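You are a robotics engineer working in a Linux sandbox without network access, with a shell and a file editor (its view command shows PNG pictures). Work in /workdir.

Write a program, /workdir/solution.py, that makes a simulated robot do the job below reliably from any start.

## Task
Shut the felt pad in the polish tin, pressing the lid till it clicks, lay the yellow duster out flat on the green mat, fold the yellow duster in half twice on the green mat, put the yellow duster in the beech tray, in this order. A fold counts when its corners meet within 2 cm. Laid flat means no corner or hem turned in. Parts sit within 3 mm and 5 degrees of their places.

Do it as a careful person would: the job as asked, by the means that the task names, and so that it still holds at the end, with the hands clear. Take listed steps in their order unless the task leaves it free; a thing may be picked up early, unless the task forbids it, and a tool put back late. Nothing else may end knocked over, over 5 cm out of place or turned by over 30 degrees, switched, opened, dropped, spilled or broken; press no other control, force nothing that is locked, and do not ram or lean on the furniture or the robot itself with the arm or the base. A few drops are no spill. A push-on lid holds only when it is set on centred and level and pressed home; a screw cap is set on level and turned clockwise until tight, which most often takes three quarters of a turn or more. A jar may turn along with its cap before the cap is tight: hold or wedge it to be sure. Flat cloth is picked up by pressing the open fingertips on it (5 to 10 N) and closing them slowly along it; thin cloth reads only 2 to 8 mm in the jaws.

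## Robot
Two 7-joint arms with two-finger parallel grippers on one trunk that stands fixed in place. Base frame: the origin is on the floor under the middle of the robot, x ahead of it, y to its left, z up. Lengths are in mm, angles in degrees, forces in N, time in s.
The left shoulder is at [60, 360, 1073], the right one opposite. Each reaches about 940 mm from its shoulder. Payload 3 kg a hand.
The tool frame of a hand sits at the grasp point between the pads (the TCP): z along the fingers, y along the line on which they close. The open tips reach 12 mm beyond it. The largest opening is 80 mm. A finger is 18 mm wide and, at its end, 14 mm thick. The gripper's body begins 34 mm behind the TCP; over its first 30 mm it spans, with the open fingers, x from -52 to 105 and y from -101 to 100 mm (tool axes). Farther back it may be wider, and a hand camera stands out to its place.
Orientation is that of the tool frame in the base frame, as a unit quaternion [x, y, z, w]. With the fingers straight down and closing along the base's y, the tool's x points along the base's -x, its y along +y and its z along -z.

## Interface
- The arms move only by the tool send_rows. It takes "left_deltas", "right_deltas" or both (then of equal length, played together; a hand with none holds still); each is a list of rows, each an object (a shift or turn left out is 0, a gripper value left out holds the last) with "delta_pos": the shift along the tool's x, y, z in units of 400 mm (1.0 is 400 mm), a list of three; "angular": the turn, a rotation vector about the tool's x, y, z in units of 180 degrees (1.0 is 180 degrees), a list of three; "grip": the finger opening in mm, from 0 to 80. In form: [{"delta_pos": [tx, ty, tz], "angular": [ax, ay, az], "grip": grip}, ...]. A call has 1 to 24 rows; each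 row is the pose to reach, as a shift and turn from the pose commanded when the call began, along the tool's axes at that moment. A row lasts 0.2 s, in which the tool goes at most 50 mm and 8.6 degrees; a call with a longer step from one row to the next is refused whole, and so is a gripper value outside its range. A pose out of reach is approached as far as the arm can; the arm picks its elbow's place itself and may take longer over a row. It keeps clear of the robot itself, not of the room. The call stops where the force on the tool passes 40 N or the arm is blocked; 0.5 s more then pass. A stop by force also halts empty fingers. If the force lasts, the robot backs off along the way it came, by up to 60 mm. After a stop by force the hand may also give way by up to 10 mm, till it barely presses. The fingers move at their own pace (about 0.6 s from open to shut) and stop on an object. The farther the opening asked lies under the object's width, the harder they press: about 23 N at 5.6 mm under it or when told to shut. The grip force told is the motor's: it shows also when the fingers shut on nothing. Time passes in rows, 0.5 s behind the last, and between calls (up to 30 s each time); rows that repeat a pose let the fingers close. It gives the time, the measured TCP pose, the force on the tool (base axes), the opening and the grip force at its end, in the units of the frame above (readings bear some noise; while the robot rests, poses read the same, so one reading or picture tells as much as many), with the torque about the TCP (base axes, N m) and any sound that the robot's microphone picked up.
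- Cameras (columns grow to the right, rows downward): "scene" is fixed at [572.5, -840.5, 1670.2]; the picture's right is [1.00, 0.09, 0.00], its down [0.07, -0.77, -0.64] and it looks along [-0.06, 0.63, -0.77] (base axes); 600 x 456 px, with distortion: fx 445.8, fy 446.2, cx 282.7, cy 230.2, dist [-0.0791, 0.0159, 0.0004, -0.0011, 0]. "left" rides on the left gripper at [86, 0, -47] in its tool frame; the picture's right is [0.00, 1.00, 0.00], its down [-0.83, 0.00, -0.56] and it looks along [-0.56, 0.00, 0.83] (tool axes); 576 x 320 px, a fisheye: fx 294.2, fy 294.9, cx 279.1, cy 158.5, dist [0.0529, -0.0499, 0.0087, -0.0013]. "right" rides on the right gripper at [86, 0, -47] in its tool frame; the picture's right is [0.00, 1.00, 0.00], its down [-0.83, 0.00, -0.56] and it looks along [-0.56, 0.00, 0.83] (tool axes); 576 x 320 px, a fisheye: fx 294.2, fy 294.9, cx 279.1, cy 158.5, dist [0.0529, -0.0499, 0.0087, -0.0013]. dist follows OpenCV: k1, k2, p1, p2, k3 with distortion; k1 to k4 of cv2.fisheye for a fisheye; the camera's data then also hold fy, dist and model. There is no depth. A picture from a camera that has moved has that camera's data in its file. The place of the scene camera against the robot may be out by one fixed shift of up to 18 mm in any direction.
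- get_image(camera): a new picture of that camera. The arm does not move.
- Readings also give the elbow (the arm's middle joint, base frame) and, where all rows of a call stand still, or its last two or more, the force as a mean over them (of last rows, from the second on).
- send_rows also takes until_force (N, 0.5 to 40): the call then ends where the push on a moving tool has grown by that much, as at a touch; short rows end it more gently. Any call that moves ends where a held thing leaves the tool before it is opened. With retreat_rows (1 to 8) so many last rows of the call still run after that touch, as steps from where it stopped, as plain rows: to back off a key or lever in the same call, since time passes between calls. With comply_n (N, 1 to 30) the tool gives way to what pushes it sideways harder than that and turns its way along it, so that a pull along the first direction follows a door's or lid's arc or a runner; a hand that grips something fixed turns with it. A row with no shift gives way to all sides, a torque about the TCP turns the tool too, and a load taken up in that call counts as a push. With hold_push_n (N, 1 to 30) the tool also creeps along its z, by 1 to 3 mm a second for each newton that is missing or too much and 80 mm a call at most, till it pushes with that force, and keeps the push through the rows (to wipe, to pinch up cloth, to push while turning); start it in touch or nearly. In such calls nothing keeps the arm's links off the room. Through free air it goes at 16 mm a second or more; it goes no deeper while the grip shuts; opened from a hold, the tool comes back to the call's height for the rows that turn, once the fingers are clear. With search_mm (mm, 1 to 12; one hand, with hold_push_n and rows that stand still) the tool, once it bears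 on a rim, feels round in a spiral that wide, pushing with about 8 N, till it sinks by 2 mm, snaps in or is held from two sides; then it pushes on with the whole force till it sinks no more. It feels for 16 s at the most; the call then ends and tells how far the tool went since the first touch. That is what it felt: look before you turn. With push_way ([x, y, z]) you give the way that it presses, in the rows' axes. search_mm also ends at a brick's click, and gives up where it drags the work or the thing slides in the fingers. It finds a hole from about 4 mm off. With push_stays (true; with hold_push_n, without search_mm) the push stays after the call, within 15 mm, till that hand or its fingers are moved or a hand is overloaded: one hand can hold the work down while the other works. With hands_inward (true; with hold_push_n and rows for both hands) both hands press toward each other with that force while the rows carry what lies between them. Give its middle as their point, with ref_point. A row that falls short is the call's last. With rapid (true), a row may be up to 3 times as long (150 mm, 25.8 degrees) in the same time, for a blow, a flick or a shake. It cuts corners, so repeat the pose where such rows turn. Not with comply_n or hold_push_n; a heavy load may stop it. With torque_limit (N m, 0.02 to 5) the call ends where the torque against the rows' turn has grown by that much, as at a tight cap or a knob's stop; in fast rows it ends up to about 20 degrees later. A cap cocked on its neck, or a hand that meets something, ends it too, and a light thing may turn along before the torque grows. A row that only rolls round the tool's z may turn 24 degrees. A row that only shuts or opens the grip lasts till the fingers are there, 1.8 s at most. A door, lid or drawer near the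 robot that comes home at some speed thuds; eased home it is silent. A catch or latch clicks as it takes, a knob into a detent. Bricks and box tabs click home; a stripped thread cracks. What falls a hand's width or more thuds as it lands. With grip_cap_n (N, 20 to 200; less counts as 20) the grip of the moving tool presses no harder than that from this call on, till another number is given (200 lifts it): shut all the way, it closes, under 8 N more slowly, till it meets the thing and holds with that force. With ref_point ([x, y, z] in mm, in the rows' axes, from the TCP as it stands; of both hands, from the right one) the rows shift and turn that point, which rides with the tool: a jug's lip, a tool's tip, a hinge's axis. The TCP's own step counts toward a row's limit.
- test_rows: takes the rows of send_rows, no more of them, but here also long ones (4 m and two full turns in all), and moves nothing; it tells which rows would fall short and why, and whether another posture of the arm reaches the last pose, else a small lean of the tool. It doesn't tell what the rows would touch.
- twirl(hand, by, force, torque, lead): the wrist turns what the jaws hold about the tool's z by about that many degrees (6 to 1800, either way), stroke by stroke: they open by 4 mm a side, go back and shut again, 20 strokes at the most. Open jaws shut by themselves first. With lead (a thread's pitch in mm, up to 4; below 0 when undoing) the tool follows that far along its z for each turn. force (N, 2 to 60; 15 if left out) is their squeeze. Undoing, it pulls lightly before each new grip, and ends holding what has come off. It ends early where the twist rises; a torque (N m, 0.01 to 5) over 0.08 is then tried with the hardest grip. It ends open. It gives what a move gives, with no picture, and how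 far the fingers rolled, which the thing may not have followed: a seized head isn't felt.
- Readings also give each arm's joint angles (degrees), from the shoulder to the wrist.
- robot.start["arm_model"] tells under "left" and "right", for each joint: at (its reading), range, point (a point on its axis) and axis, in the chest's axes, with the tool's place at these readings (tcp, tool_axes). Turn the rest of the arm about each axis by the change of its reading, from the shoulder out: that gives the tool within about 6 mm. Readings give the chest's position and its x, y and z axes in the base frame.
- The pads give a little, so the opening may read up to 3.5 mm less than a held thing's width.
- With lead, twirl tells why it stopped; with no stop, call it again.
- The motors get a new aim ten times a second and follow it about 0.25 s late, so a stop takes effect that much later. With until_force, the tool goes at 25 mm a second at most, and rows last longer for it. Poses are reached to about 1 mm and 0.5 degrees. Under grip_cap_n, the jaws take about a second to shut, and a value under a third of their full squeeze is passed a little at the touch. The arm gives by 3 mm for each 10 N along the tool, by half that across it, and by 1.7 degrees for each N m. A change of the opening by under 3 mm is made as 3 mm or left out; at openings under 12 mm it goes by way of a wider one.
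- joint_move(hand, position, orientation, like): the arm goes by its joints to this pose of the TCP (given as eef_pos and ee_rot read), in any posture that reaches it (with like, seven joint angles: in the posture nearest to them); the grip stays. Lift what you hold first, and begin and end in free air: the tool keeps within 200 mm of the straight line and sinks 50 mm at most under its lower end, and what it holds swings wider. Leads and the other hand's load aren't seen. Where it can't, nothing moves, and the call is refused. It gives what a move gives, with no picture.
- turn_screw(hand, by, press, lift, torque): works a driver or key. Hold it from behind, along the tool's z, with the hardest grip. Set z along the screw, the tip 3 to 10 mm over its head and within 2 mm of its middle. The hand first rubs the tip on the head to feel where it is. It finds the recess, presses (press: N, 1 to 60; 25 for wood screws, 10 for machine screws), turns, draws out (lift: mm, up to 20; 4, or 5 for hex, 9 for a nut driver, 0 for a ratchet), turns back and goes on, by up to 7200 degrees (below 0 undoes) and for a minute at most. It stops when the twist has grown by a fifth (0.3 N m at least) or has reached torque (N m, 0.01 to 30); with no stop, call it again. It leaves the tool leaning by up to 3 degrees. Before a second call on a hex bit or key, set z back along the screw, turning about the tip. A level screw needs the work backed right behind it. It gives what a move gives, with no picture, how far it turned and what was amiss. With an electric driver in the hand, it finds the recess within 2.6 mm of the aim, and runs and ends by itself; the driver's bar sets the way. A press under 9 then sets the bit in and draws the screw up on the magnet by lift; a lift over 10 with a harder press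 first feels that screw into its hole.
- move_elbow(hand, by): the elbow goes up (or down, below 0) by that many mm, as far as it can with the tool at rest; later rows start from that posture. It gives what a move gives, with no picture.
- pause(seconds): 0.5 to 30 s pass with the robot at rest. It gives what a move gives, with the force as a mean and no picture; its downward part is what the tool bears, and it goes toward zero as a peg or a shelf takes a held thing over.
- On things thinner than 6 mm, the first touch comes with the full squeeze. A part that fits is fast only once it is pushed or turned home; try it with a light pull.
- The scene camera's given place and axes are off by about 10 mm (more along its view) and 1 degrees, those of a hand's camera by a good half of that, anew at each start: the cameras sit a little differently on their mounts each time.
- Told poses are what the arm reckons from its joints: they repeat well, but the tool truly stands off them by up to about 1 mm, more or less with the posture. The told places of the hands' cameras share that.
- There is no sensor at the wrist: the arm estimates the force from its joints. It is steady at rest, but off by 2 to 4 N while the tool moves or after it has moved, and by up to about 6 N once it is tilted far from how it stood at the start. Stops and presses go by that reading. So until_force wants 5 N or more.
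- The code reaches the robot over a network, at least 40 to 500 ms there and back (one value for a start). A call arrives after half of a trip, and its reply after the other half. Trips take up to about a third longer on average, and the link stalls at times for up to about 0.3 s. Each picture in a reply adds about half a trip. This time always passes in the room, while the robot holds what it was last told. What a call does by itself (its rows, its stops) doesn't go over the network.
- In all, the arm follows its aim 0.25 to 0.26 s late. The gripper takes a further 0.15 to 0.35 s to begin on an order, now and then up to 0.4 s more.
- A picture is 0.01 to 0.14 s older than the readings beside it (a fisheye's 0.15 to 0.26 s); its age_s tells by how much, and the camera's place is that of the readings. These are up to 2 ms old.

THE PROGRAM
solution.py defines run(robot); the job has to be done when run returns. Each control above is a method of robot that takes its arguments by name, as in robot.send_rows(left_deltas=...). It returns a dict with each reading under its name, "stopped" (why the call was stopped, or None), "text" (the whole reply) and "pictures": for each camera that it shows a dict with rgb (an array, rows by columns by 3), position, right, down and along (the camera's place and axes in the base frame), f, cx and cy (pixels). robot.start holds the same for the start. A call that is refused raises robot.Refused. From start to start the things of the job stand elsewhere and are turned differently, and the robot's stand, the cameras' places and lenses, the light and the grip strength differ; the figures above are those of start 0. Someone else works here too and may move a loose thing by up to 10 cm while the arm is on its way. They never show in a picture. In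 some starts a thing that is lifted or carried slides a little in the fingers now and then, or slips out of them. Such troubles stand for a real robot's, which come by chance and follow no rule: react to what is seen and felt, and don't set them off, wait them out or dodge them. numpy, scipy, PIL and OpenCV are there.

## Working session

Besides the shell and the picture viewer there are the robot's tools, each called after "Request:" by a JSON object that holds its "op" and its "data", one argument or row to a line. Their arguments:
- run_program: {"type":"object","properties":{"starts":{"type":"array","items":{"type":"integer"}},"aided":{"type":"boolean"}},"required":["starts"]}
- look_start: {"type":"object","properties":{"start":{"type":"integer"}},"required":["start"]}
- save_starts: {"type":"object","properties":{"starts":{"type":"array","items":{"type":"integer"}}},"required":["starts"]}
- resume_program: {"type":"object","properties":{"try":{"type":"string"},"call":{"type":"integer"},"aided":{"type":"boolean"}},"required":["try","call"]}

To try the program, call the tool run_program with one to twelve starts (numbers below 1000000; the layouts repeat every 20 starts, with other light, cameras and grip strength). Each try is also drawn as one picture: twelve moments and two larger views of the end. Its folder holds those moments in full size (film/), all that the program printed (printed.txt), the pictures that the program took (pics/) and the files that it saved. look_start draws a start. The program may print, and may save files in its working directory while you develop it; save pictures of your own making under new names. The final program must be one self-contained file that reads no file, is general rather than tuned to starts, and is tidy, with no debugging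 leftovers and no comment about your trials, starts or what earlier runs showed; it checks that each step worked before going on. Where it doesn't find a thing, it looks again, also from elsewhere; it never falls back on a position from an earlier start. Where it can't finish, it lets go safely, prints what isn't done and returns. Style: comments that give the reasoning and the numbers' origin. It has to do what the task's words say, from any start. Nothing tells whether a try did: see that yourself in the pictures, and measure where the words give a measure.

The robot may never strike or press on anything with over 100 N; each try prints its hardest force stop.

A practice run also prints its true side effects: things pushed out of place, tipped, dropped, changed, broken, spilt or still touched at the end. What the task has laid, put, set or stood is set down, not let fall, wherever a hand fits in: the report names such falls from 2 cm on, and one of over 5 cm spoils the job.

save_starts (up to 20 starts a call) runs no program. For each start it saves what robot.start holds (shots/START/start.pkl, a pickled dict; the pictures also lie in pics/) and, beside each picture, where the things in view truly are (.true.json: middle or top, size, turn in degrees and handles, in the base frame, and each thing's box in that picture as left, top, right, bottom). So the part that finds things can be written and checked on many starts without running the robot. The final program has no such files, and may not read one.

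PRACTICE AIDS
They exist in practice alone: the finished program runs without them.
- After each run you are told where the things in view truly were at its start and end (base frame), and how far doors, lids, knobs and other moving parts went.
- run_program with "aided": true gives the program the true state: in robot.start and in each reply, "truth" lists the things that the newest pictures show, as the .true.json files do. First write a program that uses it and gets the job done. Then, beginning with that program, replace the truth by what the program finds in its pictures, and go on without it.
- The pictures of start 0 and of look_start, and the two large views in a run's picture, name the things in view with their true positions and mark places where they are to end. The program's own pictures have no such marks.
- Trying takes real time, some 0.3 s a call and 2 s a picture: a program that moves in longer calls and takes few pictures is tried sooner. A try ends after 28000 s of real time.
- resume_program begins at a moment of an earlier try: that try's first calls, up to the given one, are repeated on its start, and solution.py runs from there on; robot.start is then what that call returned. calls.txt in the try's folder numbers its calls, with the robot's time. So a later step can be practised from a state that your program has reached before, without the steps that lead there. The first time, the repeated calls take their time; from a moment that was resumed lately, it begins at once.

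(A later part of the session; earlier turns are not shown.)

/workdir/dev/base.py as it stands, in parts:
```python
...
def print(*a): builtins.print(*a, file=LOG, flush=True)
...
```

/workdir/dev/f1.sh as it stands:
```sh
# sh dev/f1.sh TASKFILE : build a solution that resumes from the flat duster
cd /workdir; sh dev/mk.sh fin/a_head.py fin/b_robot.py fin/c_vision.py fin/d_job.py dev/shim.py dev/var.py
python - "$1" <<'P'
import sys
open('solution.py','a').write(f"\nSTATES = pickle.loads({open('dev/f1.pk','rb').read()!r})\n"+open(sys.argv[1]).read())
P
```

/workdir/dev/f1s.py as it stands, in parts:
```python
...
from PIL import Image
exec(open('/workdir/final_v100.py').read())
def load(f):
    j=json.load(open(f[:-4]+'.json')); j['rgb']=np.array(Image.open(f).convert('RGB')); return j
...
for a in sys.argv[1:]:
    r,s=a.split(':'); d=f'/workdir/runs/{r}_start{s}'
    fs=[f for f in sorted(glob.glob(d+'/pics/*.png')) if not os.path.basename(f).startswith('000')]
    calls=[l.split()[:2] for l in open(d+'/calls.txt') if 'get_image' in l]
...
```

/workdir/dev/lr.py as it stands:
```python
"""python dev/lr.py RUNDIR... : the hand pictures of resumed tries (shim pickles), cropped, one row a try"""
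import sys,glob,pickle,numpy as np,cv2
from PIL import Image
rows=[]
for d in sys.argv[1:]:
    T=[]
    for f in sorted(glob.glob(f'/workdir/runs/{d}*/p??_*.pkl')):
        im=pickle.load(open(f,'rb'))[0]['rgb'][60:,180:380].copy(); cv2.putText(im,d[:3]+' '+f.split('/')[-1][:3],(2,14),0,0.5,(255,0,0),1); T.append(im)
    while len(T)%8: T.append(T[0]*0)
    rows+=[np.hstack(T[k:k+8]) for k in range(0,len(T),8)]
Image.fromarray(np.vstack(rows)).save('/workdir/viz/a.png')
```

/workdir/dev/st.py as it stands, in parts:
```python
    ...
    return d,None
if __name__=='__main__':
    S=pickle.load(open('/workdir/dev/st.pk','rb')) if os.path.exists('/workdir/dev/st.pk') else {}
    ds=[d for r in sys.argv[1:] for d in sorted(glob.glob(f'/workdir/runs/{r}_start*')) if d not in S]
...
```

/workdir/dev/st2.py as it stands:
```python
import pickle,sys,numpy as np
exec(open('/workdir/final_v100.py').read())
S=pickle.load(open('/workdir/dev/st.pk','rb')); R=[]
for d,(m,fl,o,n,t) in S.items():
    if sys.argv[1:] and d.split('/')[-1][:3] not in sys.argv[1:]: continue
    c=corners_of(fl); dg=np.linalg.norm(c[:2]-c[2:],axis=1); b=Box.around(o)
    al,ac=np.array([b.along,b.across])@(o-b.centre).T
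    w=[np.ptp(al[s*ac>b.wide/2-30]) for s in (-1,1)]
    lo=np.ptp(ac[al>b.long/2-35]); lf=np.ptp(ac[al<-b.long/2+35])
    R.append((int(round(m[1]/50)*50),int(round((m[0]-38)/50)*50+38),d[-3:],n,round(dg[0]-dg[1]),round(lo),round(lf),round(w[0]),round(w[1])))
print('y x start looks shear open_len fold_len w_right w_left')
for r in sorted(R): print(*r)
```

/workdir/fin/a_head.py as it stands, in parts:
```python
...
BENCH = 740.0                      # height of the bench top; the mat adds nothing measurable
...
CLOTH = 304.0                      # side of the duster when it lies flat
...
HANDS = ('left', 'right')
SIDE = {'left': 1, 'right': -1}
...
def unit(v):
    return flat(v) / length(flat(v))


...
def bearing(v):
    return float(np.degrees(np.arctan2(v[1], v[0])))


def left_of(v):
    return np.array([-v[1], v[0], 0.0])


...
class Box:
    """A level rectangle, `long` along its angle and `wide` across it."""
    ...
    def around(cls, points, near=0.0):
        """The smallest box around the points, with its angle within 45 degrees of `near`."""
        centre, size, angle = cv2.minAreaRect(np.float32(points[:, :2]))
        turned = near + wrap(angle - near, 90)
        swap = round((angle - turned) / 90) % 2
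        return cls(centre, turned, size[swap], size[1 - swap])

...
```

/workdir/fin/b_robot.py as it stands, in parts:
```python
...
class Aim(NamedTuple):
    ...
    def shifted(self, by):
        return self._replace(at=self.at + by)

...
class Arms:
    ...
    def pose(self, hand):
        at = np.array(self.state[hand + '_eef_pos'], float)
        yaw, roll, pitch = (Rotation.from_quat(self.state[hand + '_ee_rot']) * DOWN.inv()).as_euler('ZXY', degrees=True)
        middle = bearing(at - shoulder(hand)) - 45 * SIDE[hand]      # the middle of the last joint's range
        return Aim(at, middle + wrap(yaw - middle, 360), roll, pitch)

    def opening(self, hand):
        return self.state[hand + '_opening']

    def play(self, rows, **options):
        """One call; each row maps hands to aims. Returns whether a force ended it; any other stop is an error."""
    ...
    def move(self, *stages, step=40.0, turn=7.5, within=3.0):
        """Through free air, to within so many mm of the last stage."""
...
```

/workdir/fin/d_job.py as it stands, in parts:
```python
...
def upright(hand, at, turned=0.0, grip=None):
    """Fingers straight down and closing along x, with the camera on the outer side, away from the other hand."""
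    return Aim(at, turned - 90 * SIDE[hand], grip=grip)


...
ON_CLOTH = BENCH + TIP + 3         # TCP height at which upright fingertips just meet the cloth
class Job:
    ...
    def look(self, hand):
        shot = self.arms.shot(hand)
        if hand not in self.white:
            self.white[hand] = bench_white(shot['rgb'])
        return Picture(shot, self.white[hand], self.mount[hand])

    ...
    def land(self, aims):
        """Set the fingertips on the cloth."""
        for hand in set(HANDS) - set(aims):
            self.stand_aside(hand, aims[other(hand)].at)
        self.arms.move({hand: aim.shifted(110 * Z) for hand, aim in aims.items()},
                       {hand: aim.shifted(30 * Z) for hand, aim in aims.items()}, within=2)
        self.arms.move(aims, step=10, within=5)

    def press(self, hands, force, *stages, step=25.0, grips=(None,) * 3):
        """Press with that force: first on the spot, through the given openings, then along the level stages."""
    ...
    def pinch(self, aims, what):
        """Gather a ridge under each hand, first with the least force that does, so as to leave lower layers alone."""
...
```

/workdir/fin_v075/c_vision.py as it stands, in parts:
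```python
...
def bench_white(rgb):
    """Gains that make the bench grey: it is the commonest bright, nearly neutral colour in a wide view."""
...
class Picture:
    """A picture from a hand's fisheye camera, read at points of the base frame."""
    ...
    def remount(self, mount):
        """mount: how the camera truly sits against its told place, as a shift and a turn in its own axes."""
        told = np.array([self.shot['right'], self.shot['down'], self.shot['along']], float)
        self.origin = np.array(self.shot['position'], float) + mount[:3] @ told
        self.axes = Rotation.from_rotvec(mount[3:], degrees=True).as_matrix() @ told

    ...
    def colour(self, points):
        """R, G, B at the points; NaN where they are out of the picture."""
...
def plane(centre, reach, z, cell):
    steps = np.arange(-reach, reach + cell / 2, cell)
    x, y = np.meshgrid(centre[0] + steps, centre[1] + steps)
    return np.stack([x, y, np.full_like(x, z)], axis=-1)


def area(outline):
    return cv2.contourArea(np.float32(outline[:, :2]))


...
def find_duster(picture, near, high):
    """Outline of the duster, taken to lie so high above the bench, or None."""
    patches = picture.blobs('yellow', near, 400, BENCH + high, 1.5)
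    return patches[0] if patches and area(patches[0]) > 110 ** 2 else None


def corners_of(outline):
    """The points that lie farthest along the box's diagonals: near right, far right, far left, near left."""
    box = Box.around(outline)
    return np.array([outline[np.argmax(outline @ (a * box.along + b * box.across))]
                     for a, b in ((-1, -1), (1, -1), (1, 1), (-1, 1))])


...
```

```bash
cd /workdir && cat runs/106_start397/log.txt | cut -c1-260; ls runs/106_start397 runs/106_start397/film; cat runs/107_start389/log.txt | cut -c1-260
```

```text
#1 t=350.5 pinch/land n=10  l [589.4, 204.5, 784.1] F[0, 1, 0] o43.7 q[-8, 32, 23, 124, -26, 28, -54] r [596.0, -71.1, 783.4] F[0, 2, 1] o44.2 q[13, 37, 14, 112, -17, 31, -51]   
#2 t=353.0 pinch/land n=4  l [591.7, 203.2, 754.4] F[0, 1, 1] o43.7 q[-6, 37, 20, 122, -29, 24, -52] r [596.1, -68.4, 754.6] F[-1, 0, 2] o44.2 q[14, 41, 13, 110, -18, 29, -50]   
#3 t=356.8 pinch/press n=4 {'hold_push_n': 5} l [591.4, 203.1, 754.0] F[0, 1, 6] o2.2 q[-6, 37, 19, 122, -29, 24, -52] r [596.6, -68.4, 753.5] F[-1, 1, 5] o1.7 q[14, 41, 13, 110, -18, 29, -50]   
#4 t=358.1 fold_once/pinch n=2  l [591.3, 203.0, 754.3] F[0, 1, 1] o2.2 q[-6, 37, 20, 122, -29, 24, -52] r [596.7, -68.1, 753.7] F[0, 1, 1] o1.7 q[14, 41, 13, 110, -18, 30, -50]   
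#5 t=362.2 TASK/fold_once n=15  l [764.5, 209.2, 914.7] F[1, 0, 0] o2.2 q[-7, 43, 25, 82, -20, 59, -67] r [763.5, -66.0, 914.2] F[-1, 2, 0] o1.7 q[12, 50, 16, 66, -13, 64, -61]   
#6 t=366.4 TASK/fold_once n=16  l [513.3, 208.8, 759.7] F[3, 1, 0] o2.2 q[-5, 28, 18, 137, -31, 17, -48] r [513.9, -63.0, 760.0] F[0, 1, 1] o1.7 q[17, 33, 13, 125, -20, 22, -42]   
#7 t=368.8 TASK/fold_once n=7  l [498.2, 209.6, 809.6] F[-1, 1, -1] o30.2 q[-11, 19, 26, 143, -24, 21, -53] r [498.3, -64.2, 809.2] F[-1, 1, -2] o29.7 q[14, 25, 17, 130, -16, 26, -43]   
#8 t=370.1 fly/rise n=2  r [499.0, -64.3, 880.5] F[0, 1, -1] o29.7 q[11, 15, 22, 131, -10, 34, -48]   
#9 t=372.7 stand_aside/fly n=8  r [480.3, -327.4, 1011.0] F[0, 0, 0] o29.7 q[-4, -17, 8, 146, 3, 50, -58]   
#10 t=374.1 fly/rise n=2  l [499.1, 209.1, 880.1] F[0, 1, -2] o30.2 q[-17, 7, 35, 144, -8, 30, -64]   
#11 t=376.6 see_duster/fly n=8  l [589.9, 73.7, 1110.0] F[1, 0, -2] o79.8 q[-2, 19, 42, 91, -27, 88, -45]   
#13 PIC p01_fold_once-see_duster left None
runs/106_start397:
calls.txt
film
film.png
log.txt
p01_fold_once-see_duster.pkl
pics
printed.txt
s01.pk
solution.py

runs/106_start397/film:
00_346s.png
01_346s.png
02_346s.png
03_366s.png
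04_366s.png
05_366s.png
06_366s.png
07_366s.png
08_366s.png
09_379s.png
10_379s.png
11_379s.png
#1 t=294.9 pinch/land n=11  l [593.3, 6.0, 784.5] F[2, -2, 0] o44.4 q[1, 47, 33, 103, -38, 41, -32] r [590.4, -268.7, 784.3] F[1, -1, 2] o43.8 q[-31, 36, 37, 125, -44, 32, -50]   
#2 t=295.9 pinch/land n=1  l [592.6, 7.6, 784.1] F[2, -1, 0] o44.4 q[1, 47, 33, 103, -38, 41, -32] r [593.4, -266.9, 784.5] F[1, 0, 1] o43.8 q[-31, 37, 37, 124, -44, 32, -50]   
#3 t=297.4 pinch/land n=4  l [593.0, 5.5, 754.2] F[0, 0, 6] o44.4 q[3, 50, 31, 101, -40, 39, -32] r [592.2, -267.6, 753.8] F[1, 1, 3] o43.8 q[-28, 41, 34, 123, -47, 29, -48]   
#4 t=300.8 pinch/press n=4 {'hold_push_n': 5} l [592.9, 5.8, 754.2] F[0, -1, 6] o2.4 q[3, 50, 31, 102, -40, 38, -32] r [592.0, -267.7, 753.8] F[1, 0, 4] o2.4 q[-28, 40, 33, 123, -47, 29, -48]   
#5 t=301.8 fold_once/pinch n=2  l [592.6, 6.0, 754.5] F[2, -2, 1] o2.4 q[3, 50, 31, 102, -40, 38, -32] r [592.1, -268.5, 754.6] F[2, 1, 1] o2.4 q[-28, 40, 34, 123, -47, 29, -48]   
#6 t=305.4 TASK/fold_once n=15  l [763.0, 11.9, 915.2] F[-1, -3, 1] o2.4 q[9, 60, 33, 52, -29, 73, -53] r [763.1, -261.5, 915.7] F[0, 0, 0] o2.4 q[-23, 46, 41, 85, -33, 61, -64]   
#7 t=309.3 TASK/fold_once n=16  l [512.0, 12.3, 760.3] F[2, -2, 0] o2.4 q[2, 42, 32, 118, -42, 31, -24] r [512.6, -261.0, 759.5] F[2, 0, 2] o2.4 q[-30, 32, 34, 137, -52, 22, -39]   
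#8 t=311.3 TASK/fold_once n=7  l [497.5, 12.4, 809.5] F[1, -2, -1] o30.4 q[0, 34, 37, 122, -37, 34, -25] r [497.1, -262.2, 809.7] F[0, 0, 0] o30.4 q[-38, 23, 44, 144, -41, 25, -47]   
#9 t=312.3 fly/rise n=2  l [498.5, 12.2, 879.5] F[2, -2, 0] o30.4 q[-6, 26, 44, 124, -28, 40, -31]   
#10 t=314.5 stand_aside/fly n=8  l [480.6, 274.8, 1011.1] F[-1, -2, -1] o30.4 q[-29, -20, 40, 145, 17, 52, -62]   
#11 t=315.5 fly/rise n=2  r [496.8, -262.5, 880.1] F[1, -1, 0] o30.4 q[-57, 10, 67, 146, -19, 30, -63]   
#12 t=317.8 see_duster/fly n=8  r [587.4, -124.7, 1110.6] F[-1, 0, 1] o79.9 q[-27, 20, 65, 98, -33, 87, -44]   
#14 PIC p01_fold_once-see_duster right None
```

View /workdir/runs/106_start397/film.png

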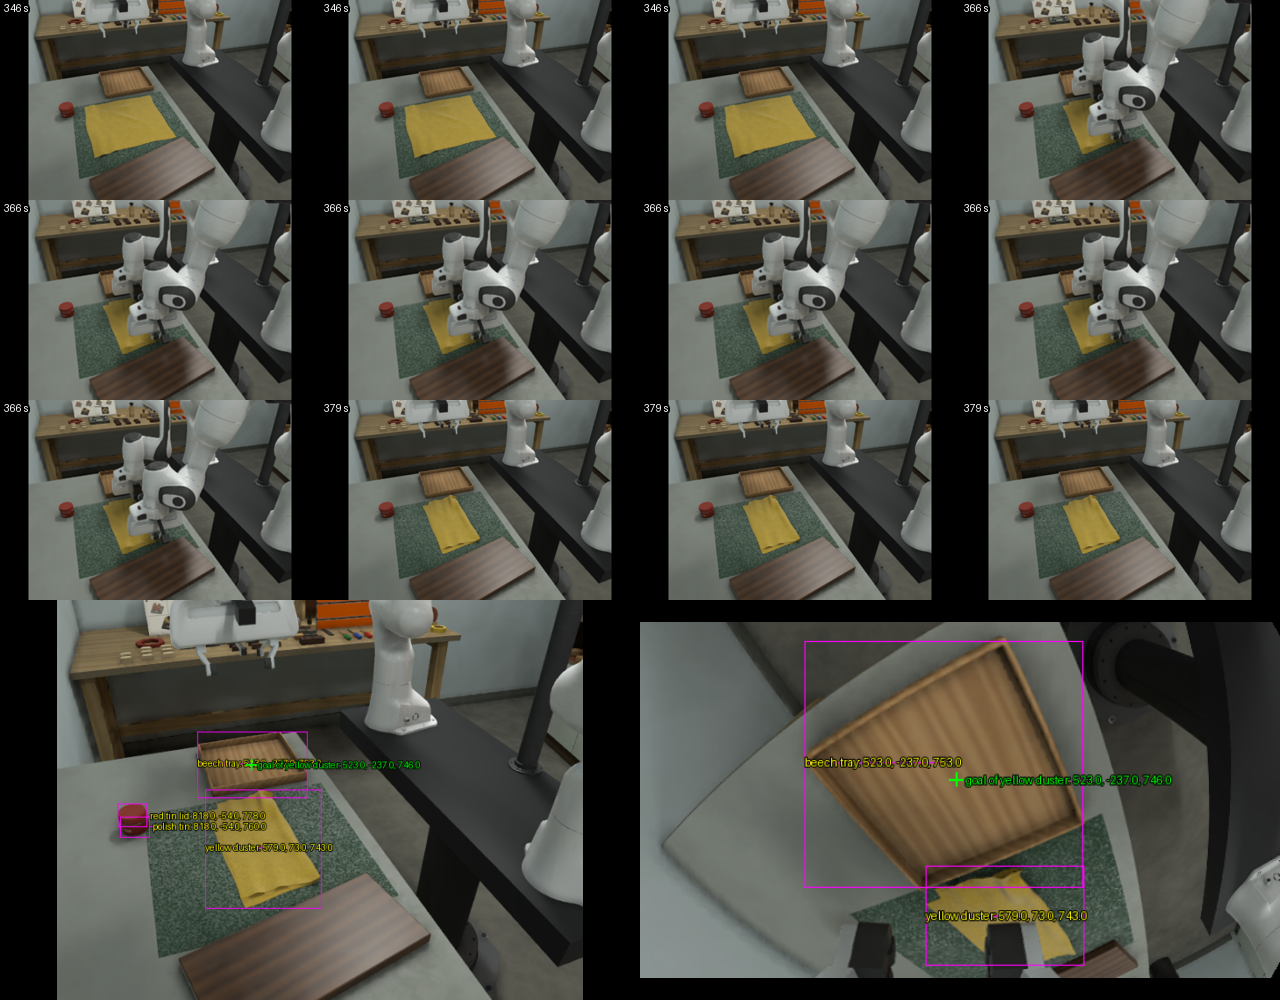

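```bash
cd /workdir && cat > /tmp/k3.py <<'P'
def TASK(job):
    corners = corners_of(job.outline)
    centre, way = corners.mean(axis=0) + 4 * X, unit(corners[2:].mean(axis=0) - corners[:2].mean(axis=0))
    line = ((job.outline - centre) @ way)[abs((job.outline - centre) @ left_of(way)) < 20]
    spots = {hand: line[line * SIDE[hand] > 0].mean() - 16 * SIDE[hand] for hand in HANDS}
    aims={hand: upright(hand, centre + spot * way + (ON_CLOTH - 1) * Z, bearing(way) - 90, 44) for hand, spot in spots.items()}
    job.land(aims); job.look('left'); job.look('right')
    job.pinch(aims, 'x')
    print([job.arms.opening(h) for h in HANDS])
    job.look('left'); job.look('right')
    for z in (25, 70, 175):
        job.arms.move({h:a.shifted(z*Z)._replace(grip=0) for h,a in aims.items()}, step=25, within=10)
        job.look('left'); job.look('right')
        print([job.arms.opening(h) for h in HANDS])
P
sh dev/f1.sh /tmp/k3.py
```

```text
(no output)
```

Request:
{"op": "resume_program", "data": {
  "try": "102_start397",
  "call": 194
}}

```text
start 397: the program ran to its end; ended at 388 s after 29 calls; force stops 0; side effects: pk cloth is still touched; picture: runs/108_start397/film.png
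truly, at the start (base frame, mm): polish tin middle [813.0, -56.0, 760.0], turned 125.0 degrees; felt pad middle [731.0, -190.0, 749.0], turned -73.0 degrees; red tin lid middle [673.0, -357.0, 748.0], turned 119.0 degrees; yellow duster middle [567.0, 391.0, 764.0], its own corners [[447.0, 329.0, 761.0], [397.0, 391.0, 761.0], [690.0, 456.0, 773.0], [740.0, 387.0, 761.0]], 38% lying open; green mat top [588.0, 100.0, 740.0], turned -90.0 degrees; beech tray top [522.0, -141.0, 746.0], turned -108.0 degrees; polished walnut board middle [573.0, 358.0, 750.0], turned -75.0 degrees; beech tray middle [522.0, -141.0, 753.0], turned -108.0 degrees; raised ash panel middle [613.0, 585.0, 808.0], turned -90.0 degrees; oak end rail middle [468.0, 560.0, 750.0], turned -91.0 degrees; raised ash panel middle [683.0, 585.0, 808.0], turned -90.0 degrees; oak double grooved rail middle [468.0, 630.0, 750.0], turned -88.0 degrees
truly, at the end (base frame, mm): polish tin middle [818.0, -54.0, 760.0], turned 124.0 degrees; red tin lid middle [818.0, -54.0, 778.0], turned 125.0 degrees; yellow duster middle [594.0, 69.0, 849.0], its own corners [[583.0, 236.0, 780.0], [591.0, 215.0, 780.0], [598.0, -96.0, 797.0], [584.0, -70.0, 763.0]], 10% lying open; green mat top [588.0, 100.0, 740.0], turned -90.0 degrees; beech tray top [523.0, -237.0, 746.0], turned -90.0 degrees; polished walnut board middle [574.0, 367.0, 750.0], turned -77.0 degrees; beech tray middle [523.0, -237.0, 753.0], turned -90.0 degrees; raised ash panel middle [613.0, 585.0, 808.0], turned -90.0 degrees; raised ash panel middle [683.0, 585.0, 808.0], turned -90.0 degrees; oak end rail middle [468.0, 560.0, 750.0], turned -91.0 degrees
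[2.2, 1.7]
[2.2, 1.7]
[2.2, 1.7]
[2.2, 1.7]
```

```bash
cd /workdir && python - <<'P'
import glob,pickle,numpy as np,cv2
from PIL import Image
T=[pickle.load(open(f,'rb'))[0]['rgb'][20:,130:430] for f in sorted(glob.glob('runs/108*/p??_*.pkl'))]
Image.fromarray(np.vstack([np.hstack(T[0::2]),np.hstack(T[1::2])])).save('viz/a.png')
P
```

```text
(no output)
```

View /workdir/viz/a.png

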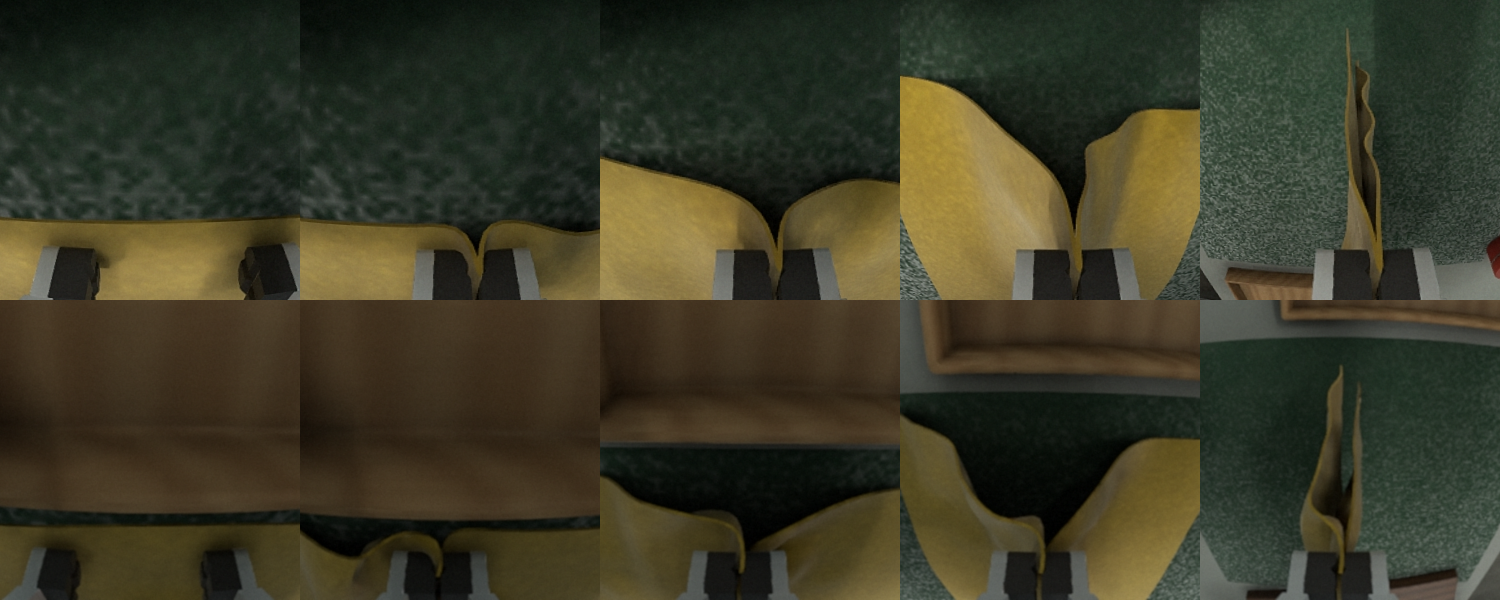

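```bash
cd /workdir && sed -n 190,204p runs/102_start397/calls.txt | cut -c1-300; ls runs/102_start397; grep -h "fold_once/pinch" runs/*/log.txt | sed 's/.* o\([0-9.]*\).* o\([0-9.]*\).*/\1 \2/' | sort | uniq -c | sort -k3,3n | head -70
```

```text
190 340.6 s send_rows
191 342.0 s send_rows
192 344.6 s send_rows
193 346.1 s pause
194 346.5 s get_image
195 350.2 s send_rows
196 351.8 s send_rows
197 358.3 s send_rows
198 359.7 s send_rows
199 364.4 s send_rows
200 369.3 s send_rows
201 371.7 s send_rows
202 373.1 s send_rows
203 376.4 s send_rows
204 377.7 s send_rows
calls.txt
film
film.png
pics
printed.txt
solution.py
      1 2.2 1.7
      1 2.8 2.0
      2 2.3 2.0
      2 2.4 2.0
      4 2.2 2.0
      1 2.5 2.1
      1 2.6 2.1
      1 2.8 2.1
      2 2.2 2.1
      4 2.4 2.1
      5 2.1 2.1
      7 2.3 2.1
      2 2.8 2.2
      3 2.9 2.2
      5 2.6 2.2
      6 2.4 2.2
      8 2.5 2.2
     13 2.2 2.2
      1 2.6 2.3
      3 2.5 2.3
      5 2.7 2.3
     18 2.3 2.3
      1 2.2 2.4
      1 2.7 2.4
      1 2.8 2.4
      1 3.1 2.4
      2 3.0 2.4
     13 2.4 2.4
      1 2.9 2.5
      2 2.2 2.6
      3 2.4 2.6
      1 2.7 2.7
      2 2.4 2.7
      3 2.3 2.7
      1 2.4 2.8
      1 2.2 2.9
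      1 2.9 3.6
      1 2.5 3.9
      1 2.4 6.2
      1 43.5 43.8
      1 43.8 44.4
```

```bash
cd /workdir && cat > dev/flatv.py <<'P'
"""python dev/flatv.py RUN:START ... : last picture of the flat duster, rectified, contrast stretched"""
import sys,glob,json,os,cv2,pickle,numpy as np
from PIL import Image
from multiprocessing import Pool
exec(open('/workdir/final_v100.py').read())
def load(f):
    j=json.load(open(f[:-4]+'.json')); j['rgb']=np.array(Image.open(f).convert('RGB')); return j
S=pickle.load(open('/workdir/dev/st.pk','rb'))
def one(a):
    r,s=a.split(':'); d=glob.glob(f'/workdir/runs/{r}_start{s}')[0]; m=S[d][0]
    fs=[f for f in sorted(glob.glob(d+'/pics/*.png')) if not os.path.basename(f).startswith('000')]
    hand=lambda f:f[:-4].split('_')[-1]
    white={hand(f):bench_white(load(f)['rgb']) for f in fs[:2]}
    last=None
    for f in fs[28:]:
        j=load(f)
        if j['position'][2]<1050: continue
        p=Picture(j,white[hand(f)],np.zeros(6)); o=find_duster(p,m,3)
        if o is None: continue
        if area(o)>0.94*CLOTH**2: last=p,o
        elif last: break
    p,o=last
    t=np.nan_to_num(p.colour(plane(Box.around(o).centre,175,BENCH+2,1.0)[:350,:350])).mean(axis=2)
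    med=np.median(t[60:290,60:290]); t=np.uint8(np.clip(128+(t/med-1)*600,0,255)); t=np.dstack([t]*3).copy()
    cv2.putText(t,s,(2,14),0,0.5,(255,0,0),1); return t
if __name__=='__main__':
    T=Pool(2).map(one,sys.argv[1:])
    while len(T)%4: T.append(T[0]*0)
    Image.fromarray(np.vstack([np.hstack(T[k:k+4]) for k in range(0,len(T),4)])).save('/workdir/viz/a.png')
P
python dev/flatv.py 102:397 102:389 101:383 101:376 092:345 092:346 102:390 102:391 102:392 102:393 102:394 102:395; grep -n "def plane" -A8 fin/c_vision.py fin/a_head.py
```

```text
fin/c_vision.py:100:def plane(centre, reach, z, cell):
fin/c_vision.py-101-    steps = np.arange(-reach, reach + cell / 2, cell)
fin/c_vision.py-102-    x, y = np.meshgrid(centre[0] + steps, centre[1] + steps)
fin/c_vision.py-103-    return np.stack([x, y, np.full_like(x, z)], axis=-1)
fin/c_vision.py-104-
fin/c_vision.py-105-
fin/c_vision.py-106-def area(outline):
fin/c_vision.py-107-    return cv2.contourArea(np.float32(outline[:, :2]))
fin/c_vision.py-108-multiprocessing.pool.RemoteTraceback: 
"""
Traceback (most recent call last):
  File "/workdir/dev/flatv.py", line 22, in one
    p,o=last
    ^^^
TypeError: cannot unpack non-iterable NoneType object
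"""

The above exception was the direct cause of the following exception:

Traceback (most recent call last):
  File "/workdir/dev/flatv.py", line 27, in <module>
    T=Pool(2).map(one,sys.argv[1:])
TypeError: cannot unpack non-iterable NoneType object
```

View /workdir/viz/a.png

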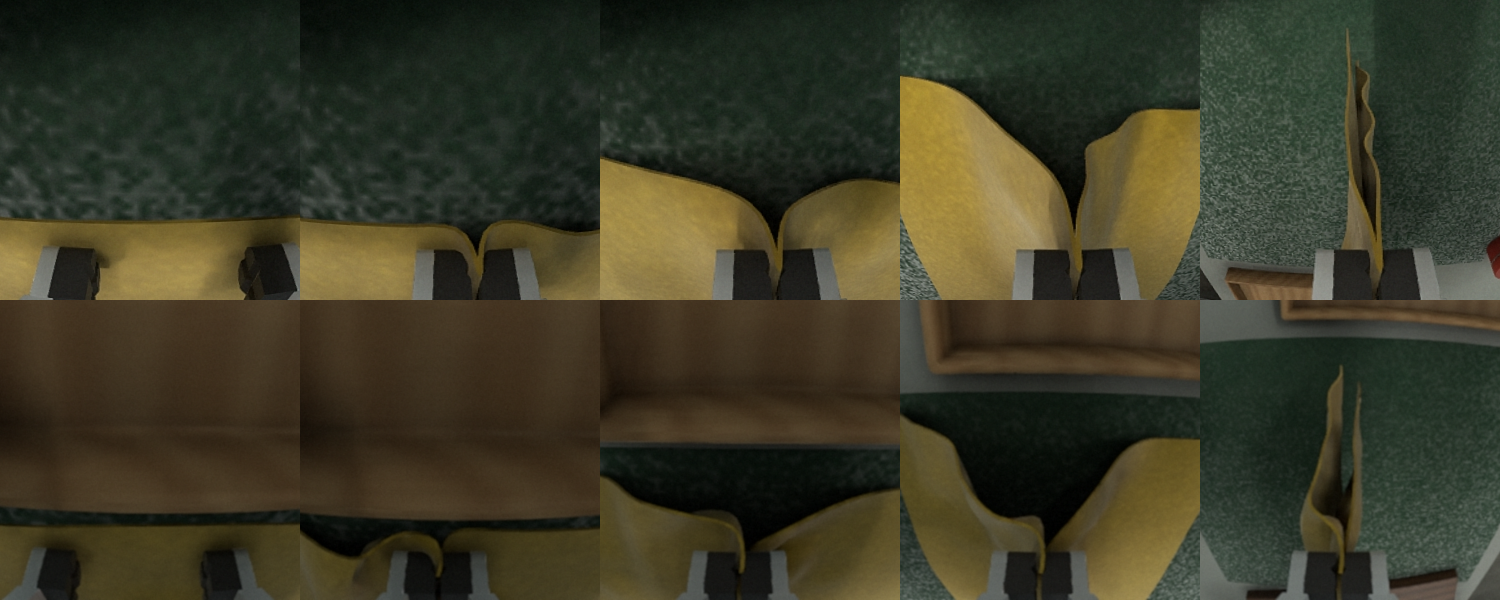

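```bash
cd /workdir && sed -i 's/if area(o)>0.94\*CLOTH\*\*2: last=p,o/if area(o)>0.8*CLOTH**2: last=p,o/; s/elif last: break/elif last and area(o)<0.6*CLOTH**2: break/' dev/flatv.py && python dev/flatv.py 102:397 102:389 101:383 101:376 092:345 092:346 102:390 102:391 102:392 102:393 102:394 102:395 && echo ok
```

```text
multiprocessing.pool.RemoteTraceback: 
"""
Traceback (most recent call last):
  File "/workdir/dev/flatv.py", line 10, in one
    r,s=a.split(':'); d=glob.glob(f'/workdir/runs/{r}_start{s}')[0]; m=S[d][0]
                        ~~~~~~~~~~~~~~~~~~~~~~~~~~~~~~~~~~~~~~~~^^^
IndexError: list index out of range
"""

The above exception was the direct cause of the following exception:

Traceback (most recent call last):
  File "/workdir/dev/flatv.py", line 27, in <module>
    T=Pool(2).map(one,sys.argv[1:])
IndexError: list index out of range
```

```bash
cd /workdir && ls -d runs/10[0-2]* | tr '\n' ' '; python dev/st2.py 100 101 102 | column -t
```

```text
runs/100_start355 runs/100_start363 runs/100_start364 runs/100_start365 runs/100_start366 runs/100_start367 runs/100_start368 runs/100_start369 runs/100_start370 runs/100_start371 runs/100_start375 runs/100_start395 runs/101_start372 runs/101_start373 runs/101_start374 runs/101_start376 runs/101_start377 runs/101_start378 runs/101_start379 runs/101_start380 runs/101_start381 runs/101_start382 runs/101_start383 runs/101_start384 runs/102_start385 runs/102_start386 runs/102_start387 runs/102_start388 runs/102_start389 runs/102_start390 runs/102_start391 runs/102_start392 runs/102_start393 runs/102_start394 runs/102_start396 runs/102_start397 bash: column: command not found
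Exception ignored on flushing sys.stdout:
BrokenPipeError: [Errno 32] Broken pipe
```

```bash
cd /workdir && python dev/flatv.py 102:397 102:389 101:383 101:376 092:345 092:346 102:390 102:391 102:392 102:393 102:394 102:396 && echo ok
```

```text
ok
```

View /workdir/viz/a.png

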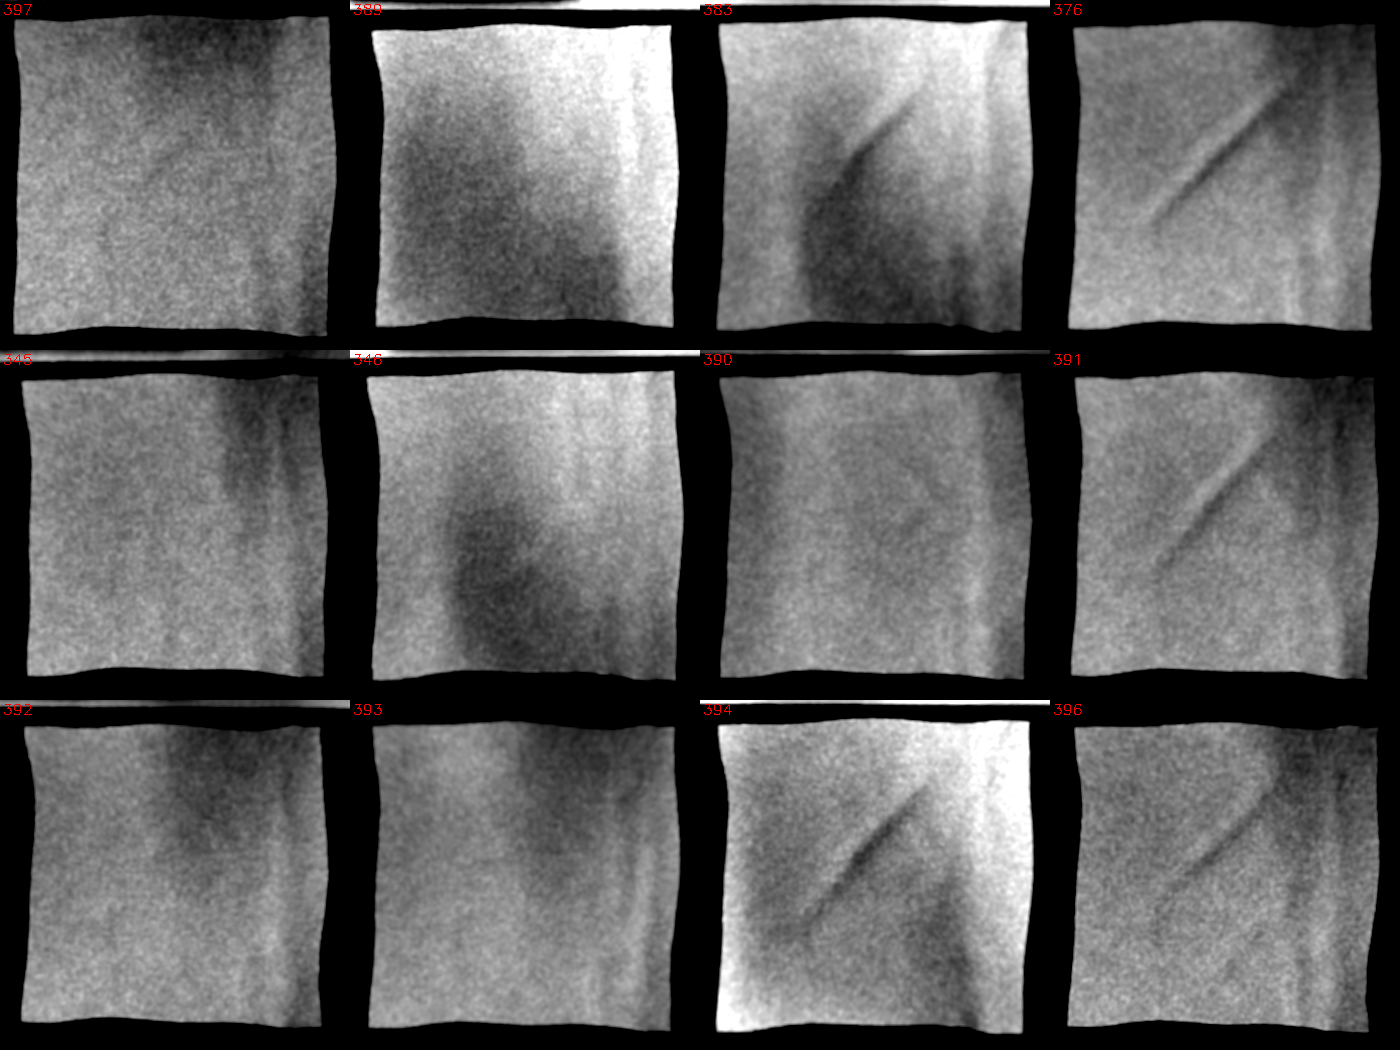

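```bash
cd /workdir && cat > dev/kv.sh <<'S'
# sh dev/kv.sh "margin=16,dx=4,opening=44,force=5,slow=0"
cat > /tmp/k4.py <<P
def TASK(job, $1):
    corners = corners_of(job.outline)
    centre, way = corners.mean(axis=0) + dx * X, unit(corners[2:].mean(axis=0) - corners[:2].mean(axis=0))
    line = ((job.outline - centre) @ way)[abs((job.outline - centre) @ left_of(way)) < 20]
    spots = {hand: line[line * SIDE[hand] > 0].mean() - margin * SIDE[hand] for hand in HANDS}
    aims={hand: upright(hand, centre + spot * way + (ON_CLOTH - 1) * Z, bearing(way) - 90, opening) for hand, spot in spots.items()}
    job.land(aims)
    job.press(HANDS, force, grips=(None, None, None) + (tuple(np.linspace(opening - 4, 13, slow)) if slow else ()) + (0,))
    job.arms.play([{hand: job.arms.pose(hand).shifted(2 * Z)._replace(grip=0) for hand in HANDS}] * 2)
    print([job.arms.opening(h) for h in HANDS])
    job.look('left'); job.look('right')
    job.arms.move({h:a.shifted(175*Z)._replace(grip=0) for h,a in aims.items()}, step=25, within=10)
    job.look('left'); job.look('right')
P
sh /workdir/dev/f1.sh /tmp/k4.py
S
sh dev/kv.sh "margin=8,dx=4,opening=44,force=5,slow=0"
```

```text
(no output)
```

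Request:
{"op": "resume_program", "data": {
  "try": "102_start397",
  "call": 194
}}

```text
start 397: the program ran to its end; ended at 371 s after 13 calls; force stops 0; side effects: pk cloth is still touched; picture: runs/109_start397/film.png
truly, at the start (base frame, mm): polish tin middle [813.0, -56.0, 760.0], turned 125.0 degrees; felt pad middle [731.0, -190.0, 749.0], turned -73.0 degrees; red tin lid middle [673.0, -357.0, 748.0], turned 119.0 degrees; yellow duster middle [567.0, 391.0, 764.0], its own corners [[447.0, 329.0, 761.0], [397.0, 391.0, 761.0], [690.0, 456.0, 773.0], [740.0, 387.0, 761.0]], 38% lying open; green mat top [588.0, 100.0, 740.0], turned -90.0 degrees; beech tray top [522.0, -141.0, 746.0], turned -108.0 degrees; polished walnut board middle [573.0, 358.0, 750.0], turned -75.0 degrees; beech tray middle [522.0, -141.0, 753.0], turned -108.0 degrees; raised ash panel middle [613.0, 585.0, 808.0], turned -90.0 degrees; oak end rail middle [468.0, 560.0, 750.0], turned -91.0 degrees; raised ash panel middle [683.0, 585.0, 808.0], turned -90.0 degrees; oak double grooved rail middle [468.0, 630.0, 750.0], turned -88.0 degrees
truly, at the end (base frame, mm): polish tin middle [818.0, -54.0, 760.0], turned 124.0 degrees; red tin lid middle [818.0, -54.0, 778.0], turned 125.0 degrees; yellow duster middle [590.0, 137.0, 799.0], its own corners [[619.0, 238.0, 784.0], [606.0, 219.0, 778.0], [725.0, 54.0, 741.0], [450.0, 53.0, 741.0]], 48% lying open; beech tray top [523.0, -237.0, 746.0], turned -90.0 degrees; polished walnut board middle [574.0, 367.0, 750.0], turned -77.0 degrees; beech tray middle [523.0, -237.0, 753.0], turned -90.0 degrees; raised ash panel middle [613.0, 585.0, 808.0], turned -90.0 degrees; raised ash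 panel middle [683.0, 585.0, 808.0], turned -90.0 degrees; oak end rail middle [468.0, 560.0, 750.0], turned -91.0 degrees
[2.2, 1.4]
```

```bash
cd /workdir && sh dev/kv.sh "margin=16,dx=4,opening=44,force=5,slow=9"
```

```text
(no output)
```

Request:
{"op": "resume_program", "data": {
  "try": "102_start397",
  "call": 194
}}

```text
start 397: the program ran to its end; ended at 369 s after 13 calls; force stops 0; side effects: pk cloth is still touched; picture: runs/110_start397/film.png
truly, at the start (base frame, mm): polish tin middle [813.0, -56.0, 760.0], turned 125.0 degrees; felt pad middle [731.0, -190.0, 749.0], turned -73.0 degrees; red tin lid middle [673.0, -357.0, 748.0], turned 119.0 degrees; yellow duster middle [567.0, 391.0, 764.0], its own corners [[447.0, 329.0, 761.0], [397.0, 391.0, 761.0], [690.0, 456.0, 773.0], [740.0, 387.0, 761.0]], 38% lying open; green mat top [588.0, 100.0, 740.0], turned -90.0 degrees; beech tray top [522.0, -141.0, 746.0], turned -108.0 degrees; polished walnut board middle [573.0, 358.0, 750.0], turned -75.0 degrees; beech tray middle [522.0, -141.0, 753.0], turned -108.0 degrees; raised ash panel middle [613.0, 585.0, 808.0], turned -90.0 degrees; oak end rail middle [468.0, 560.0, 750.0], turned -91.0 degrees; raised ash panel middle [683.0, 585.0, 808.0], turned -90.0 degrees; oak double grooved rail middle [468.0, 630.0, 750.0], turned -88.0 degrees
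truly, at the end (base frame, mm): polish tin middle [818.0, -54.0, 760.0], turned 124.0 degrees; red tin lid middle [818.0, -54.0, 778.0], turned 125.0 degrees; yellow duster middle [593.0, 68.0, 852.0], its own corners [[585.0, 227.0, 777.0], [589.0, 221.0, 777.0], [587.0, -90.0, 790.0], [584.0, -79.0, 779.0]], 10% lying open; green mat top [588.0, 100.0, 740.0], turned -90.0 degrees; beech tray top [523.0, -237.0, 746.0], turned -90.0 degrees; polished walnut board middle [574.0, 367.0, 750.0], turned -77.0 degrees; beech tray middle [523.0, -237.0, 753.0], turned -90.0 degrees; raised ash panel middle [613.0, 585.0, 808.0], turned -90.0 degrees; raised ash panel middle [683.0, 585.0, 808.0], turned -90.0 degrees; oak end rail middle [468.0, 560.0, 750.0], turned -91.0 degrees
[2.2, 2.2]
```

```bash
cd /workdir && sh dev/kv.sh "margin=16,dx=-2,opening=44,force=5,slow=0"
```

```text
(no output)
```

Request:
{"op": "resume_program", "data": {
  "try": "102_start397",
  "call": 194
}}

```text
start 397: the program ran to its end; ended at 371 s after 13 calls; force stops 0; side effects: pk cloth is still touched; picture: runs/111_start397/film.png
truly, at the start (base frame, mm): polish tin middle [813.0, -56.0, 760.0], turned 125.0 degrees; felt pad middle [731.0, -190.0, 749.0], turned -73.0 degrees; red tin lid middle [673.0, -357.0, 748.0], turned 119.0 degrees; yellow duster middle [567.0, 391.0, 764.0], its own corners [[447.0, 329.0, 761.0], [397.0, 391.0, 761.0], [690.0, 456.0, 773.0], [740.0, 387.0, 761.0]], 38% lying open; green mat top [588.0, 100.0, 740.0], turned -90.0 degrees; beech tray top [522.0, -141.0, 746.0], turned -108.0 degrees; polished walnut board middle [573.0, 358.0, 750.0], turned -75.0 degrees; beech tray middle [522.0, -141.0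, 753.0], turned -108.0 degrees; raised ash panel middle [613.0, 585.0, 808.0], turned -90.0 degrees; oak end rail middle [468.0, 560.0, 750.0], turned -91.0 degrees; raised ash panel middle [683.0, 585.0, 808.0], turned -90.0 degrees; oak double grooved rail middle [468.0, 630.0, 750.0], turned -88.0 degrees
truly, at the end (base frame, mm): polish tin middle [818.0, -54.0, 760.0], turned 124.0 degrees; red tin lid middle [818.0, -54.0, 778.0], turned 125.0 degrees; yellow duster middle [588.0, 71.0, 848.0], its own corners [[579.0, 229.0, 777.0], [583.0, 229.0, 779.0], [588.0, -83.0, 776.0], [583.0, -80.0, 777.0]], 9% lying open; green mat top [588.0, 100.0, 740.0], turned -90.0 degrees; beech tray top [523.0, -237.0, 746.0], turned -90.0 degrees; polished walnut board middle [574.0, 367.0, 750.0], turned -77.0 degrees; beech tray middle [523.0, -237.0, 753.0], turned -90.0 degrees; raised ash panel middle [613.0, 585.0, 808.0], turned -90.0 degrees; raised ash panel middle [683.0, 585.0, 808.0], turned -90.0 degrees; oak end rail middle [468.0, 560.0, 750.0], turned -91.0 degrees
[2.2, 2.8]
```

```bash
cd /workdir && sh dev/kv.sh "margin=16,dx=4,opening=44,force=9,slow=0"
```

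```text
(no output)
```

Request:
{"op": "resume_program", "data": {
  "try": "102_start397",
  "call": 194
}}

```text
start 397: the program ran to its end; ended at 372 s after 13 calls; force stops 0; side effects: pk cloth is still touched; picture: runs/112_start397/film.png
truly, at the start (base frame, mm): polish tin middle [813.0, -56.0, 760.0], turned 125.0 degrees; felt pad middle [731.0, -190.0, 749.0], turned -73.0 degrees; red tin lid middle [673.0, -357.0, 748.0], turned 119.0 degrees; yellow duster middle [567.0, 391.0, 764.0], its own corners [[447.0, 329.0, 761.0], [397.0, 391.0, 761.0], [690.0, 456.0, 773.0], [740.0, 387.0, 761.0]], 38% lying open; green mat top [588.0, 100.0, 740.0], turned -90.0 degrees; beech tray top [522.0, -141.0, 746.0], turned -108.0 degrees; polished walnut board middle [573.0, 358.0, 750.0], turned -75.0 degrees; beech tray middle [522.0, -141.0, 753.0], turned -108.0 degrees; raised ash panel middle [613.0, 585.0, 808.0], turned -90.0 degrees; oak end rail middle [468.0, 560.0, 750.0], turned -91.0 degrees; raised ash panel middle [683.0, 585.0, 808.0], turned -90.0 degrees; oak double grooved rail middle [468.0, 630.0, 750.0], turned -88.0 degrees
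truly, at the end (base frame, mm): polish tin middle [818.0, -54.0, 760.0], turned 124.0 degrees; red tin lid middle [818.0, -54.0, 778.0], turned 125.0 degrees; yellow duster middle [592.0, 70.0, 846.0], its own corners [[584.0, 238.0, 778.0], [589.0, 218.0, 777.0], [598.0, -93.0, 789.0], [583.0, -69.0, 761.0]], 10% lying open; green mat top [588.0, 100.0, 740.0], turned -90.0 degrees; beech tray top [523.0, -237.0, 746.0], turned -90.0 degrees; polished walnut board middle [574.0, 367.0, 750.0], turned -77.0 degrees; beech tray middle [523.0, -237.0, 753.0], turned -90.0 degrees; raised ash panel middle [613.0, 585.0, 808.0], turned -90.0 degrees; raised ash panel middle [683.0, 585.0, 808.0], turned -90.0 degrees; oak end rail middle [468.0, 560.0, 750.0], turned -91.0 degrees
[2.2, 3.4]
```

```bash
cd /workdir && python dev/lr.py 109 110 111 112 && python - <<'P'
from PIL import Image
im=Image.open('/workdir/viz/a.png'); w,h=im.size
o=Image.new('RGB',(1600,h//2))
for k in range(4): o.paste(im.crop((0,k*h//4,800,(k+1)*h//4)),((k%2)*800,(k//2)*h//4))
o.save('/workdir/viz/a.png')
P
```

```text
(no output)
```

View /workdir/viz/a.png

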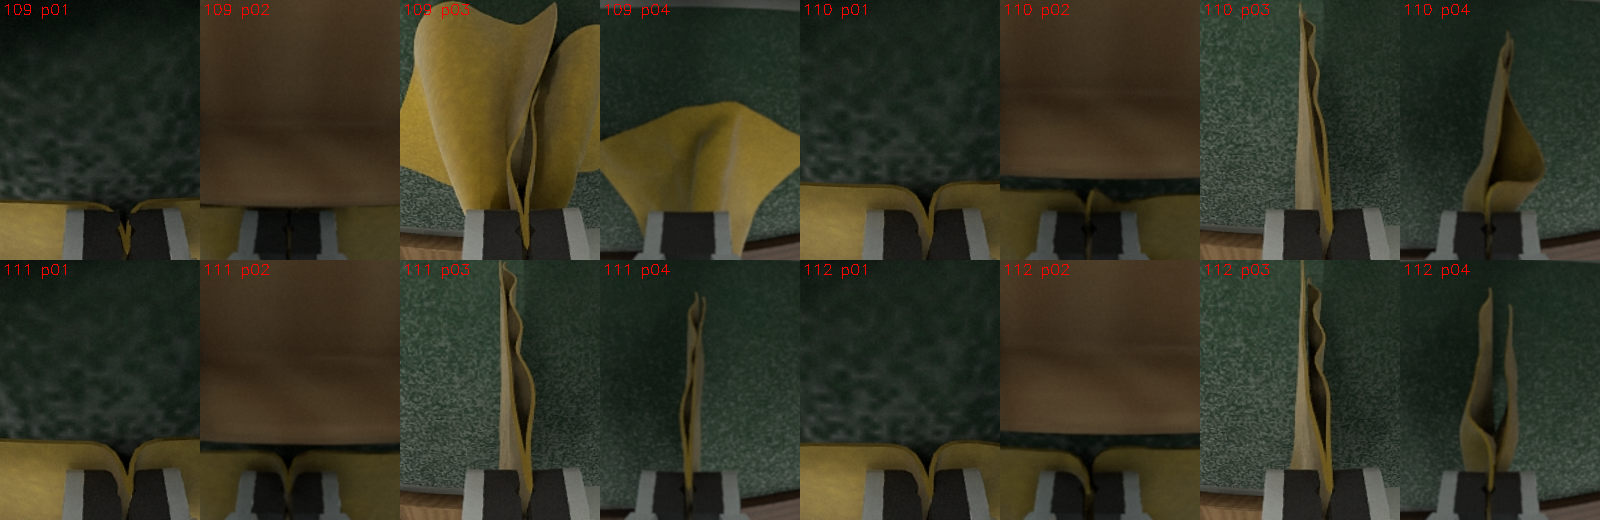

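```bash
cd /workdir && sh dev/kv.sh "margin=18,dx=-10,opening=44,force=5,slow=0"
```

```text
(no output)
```

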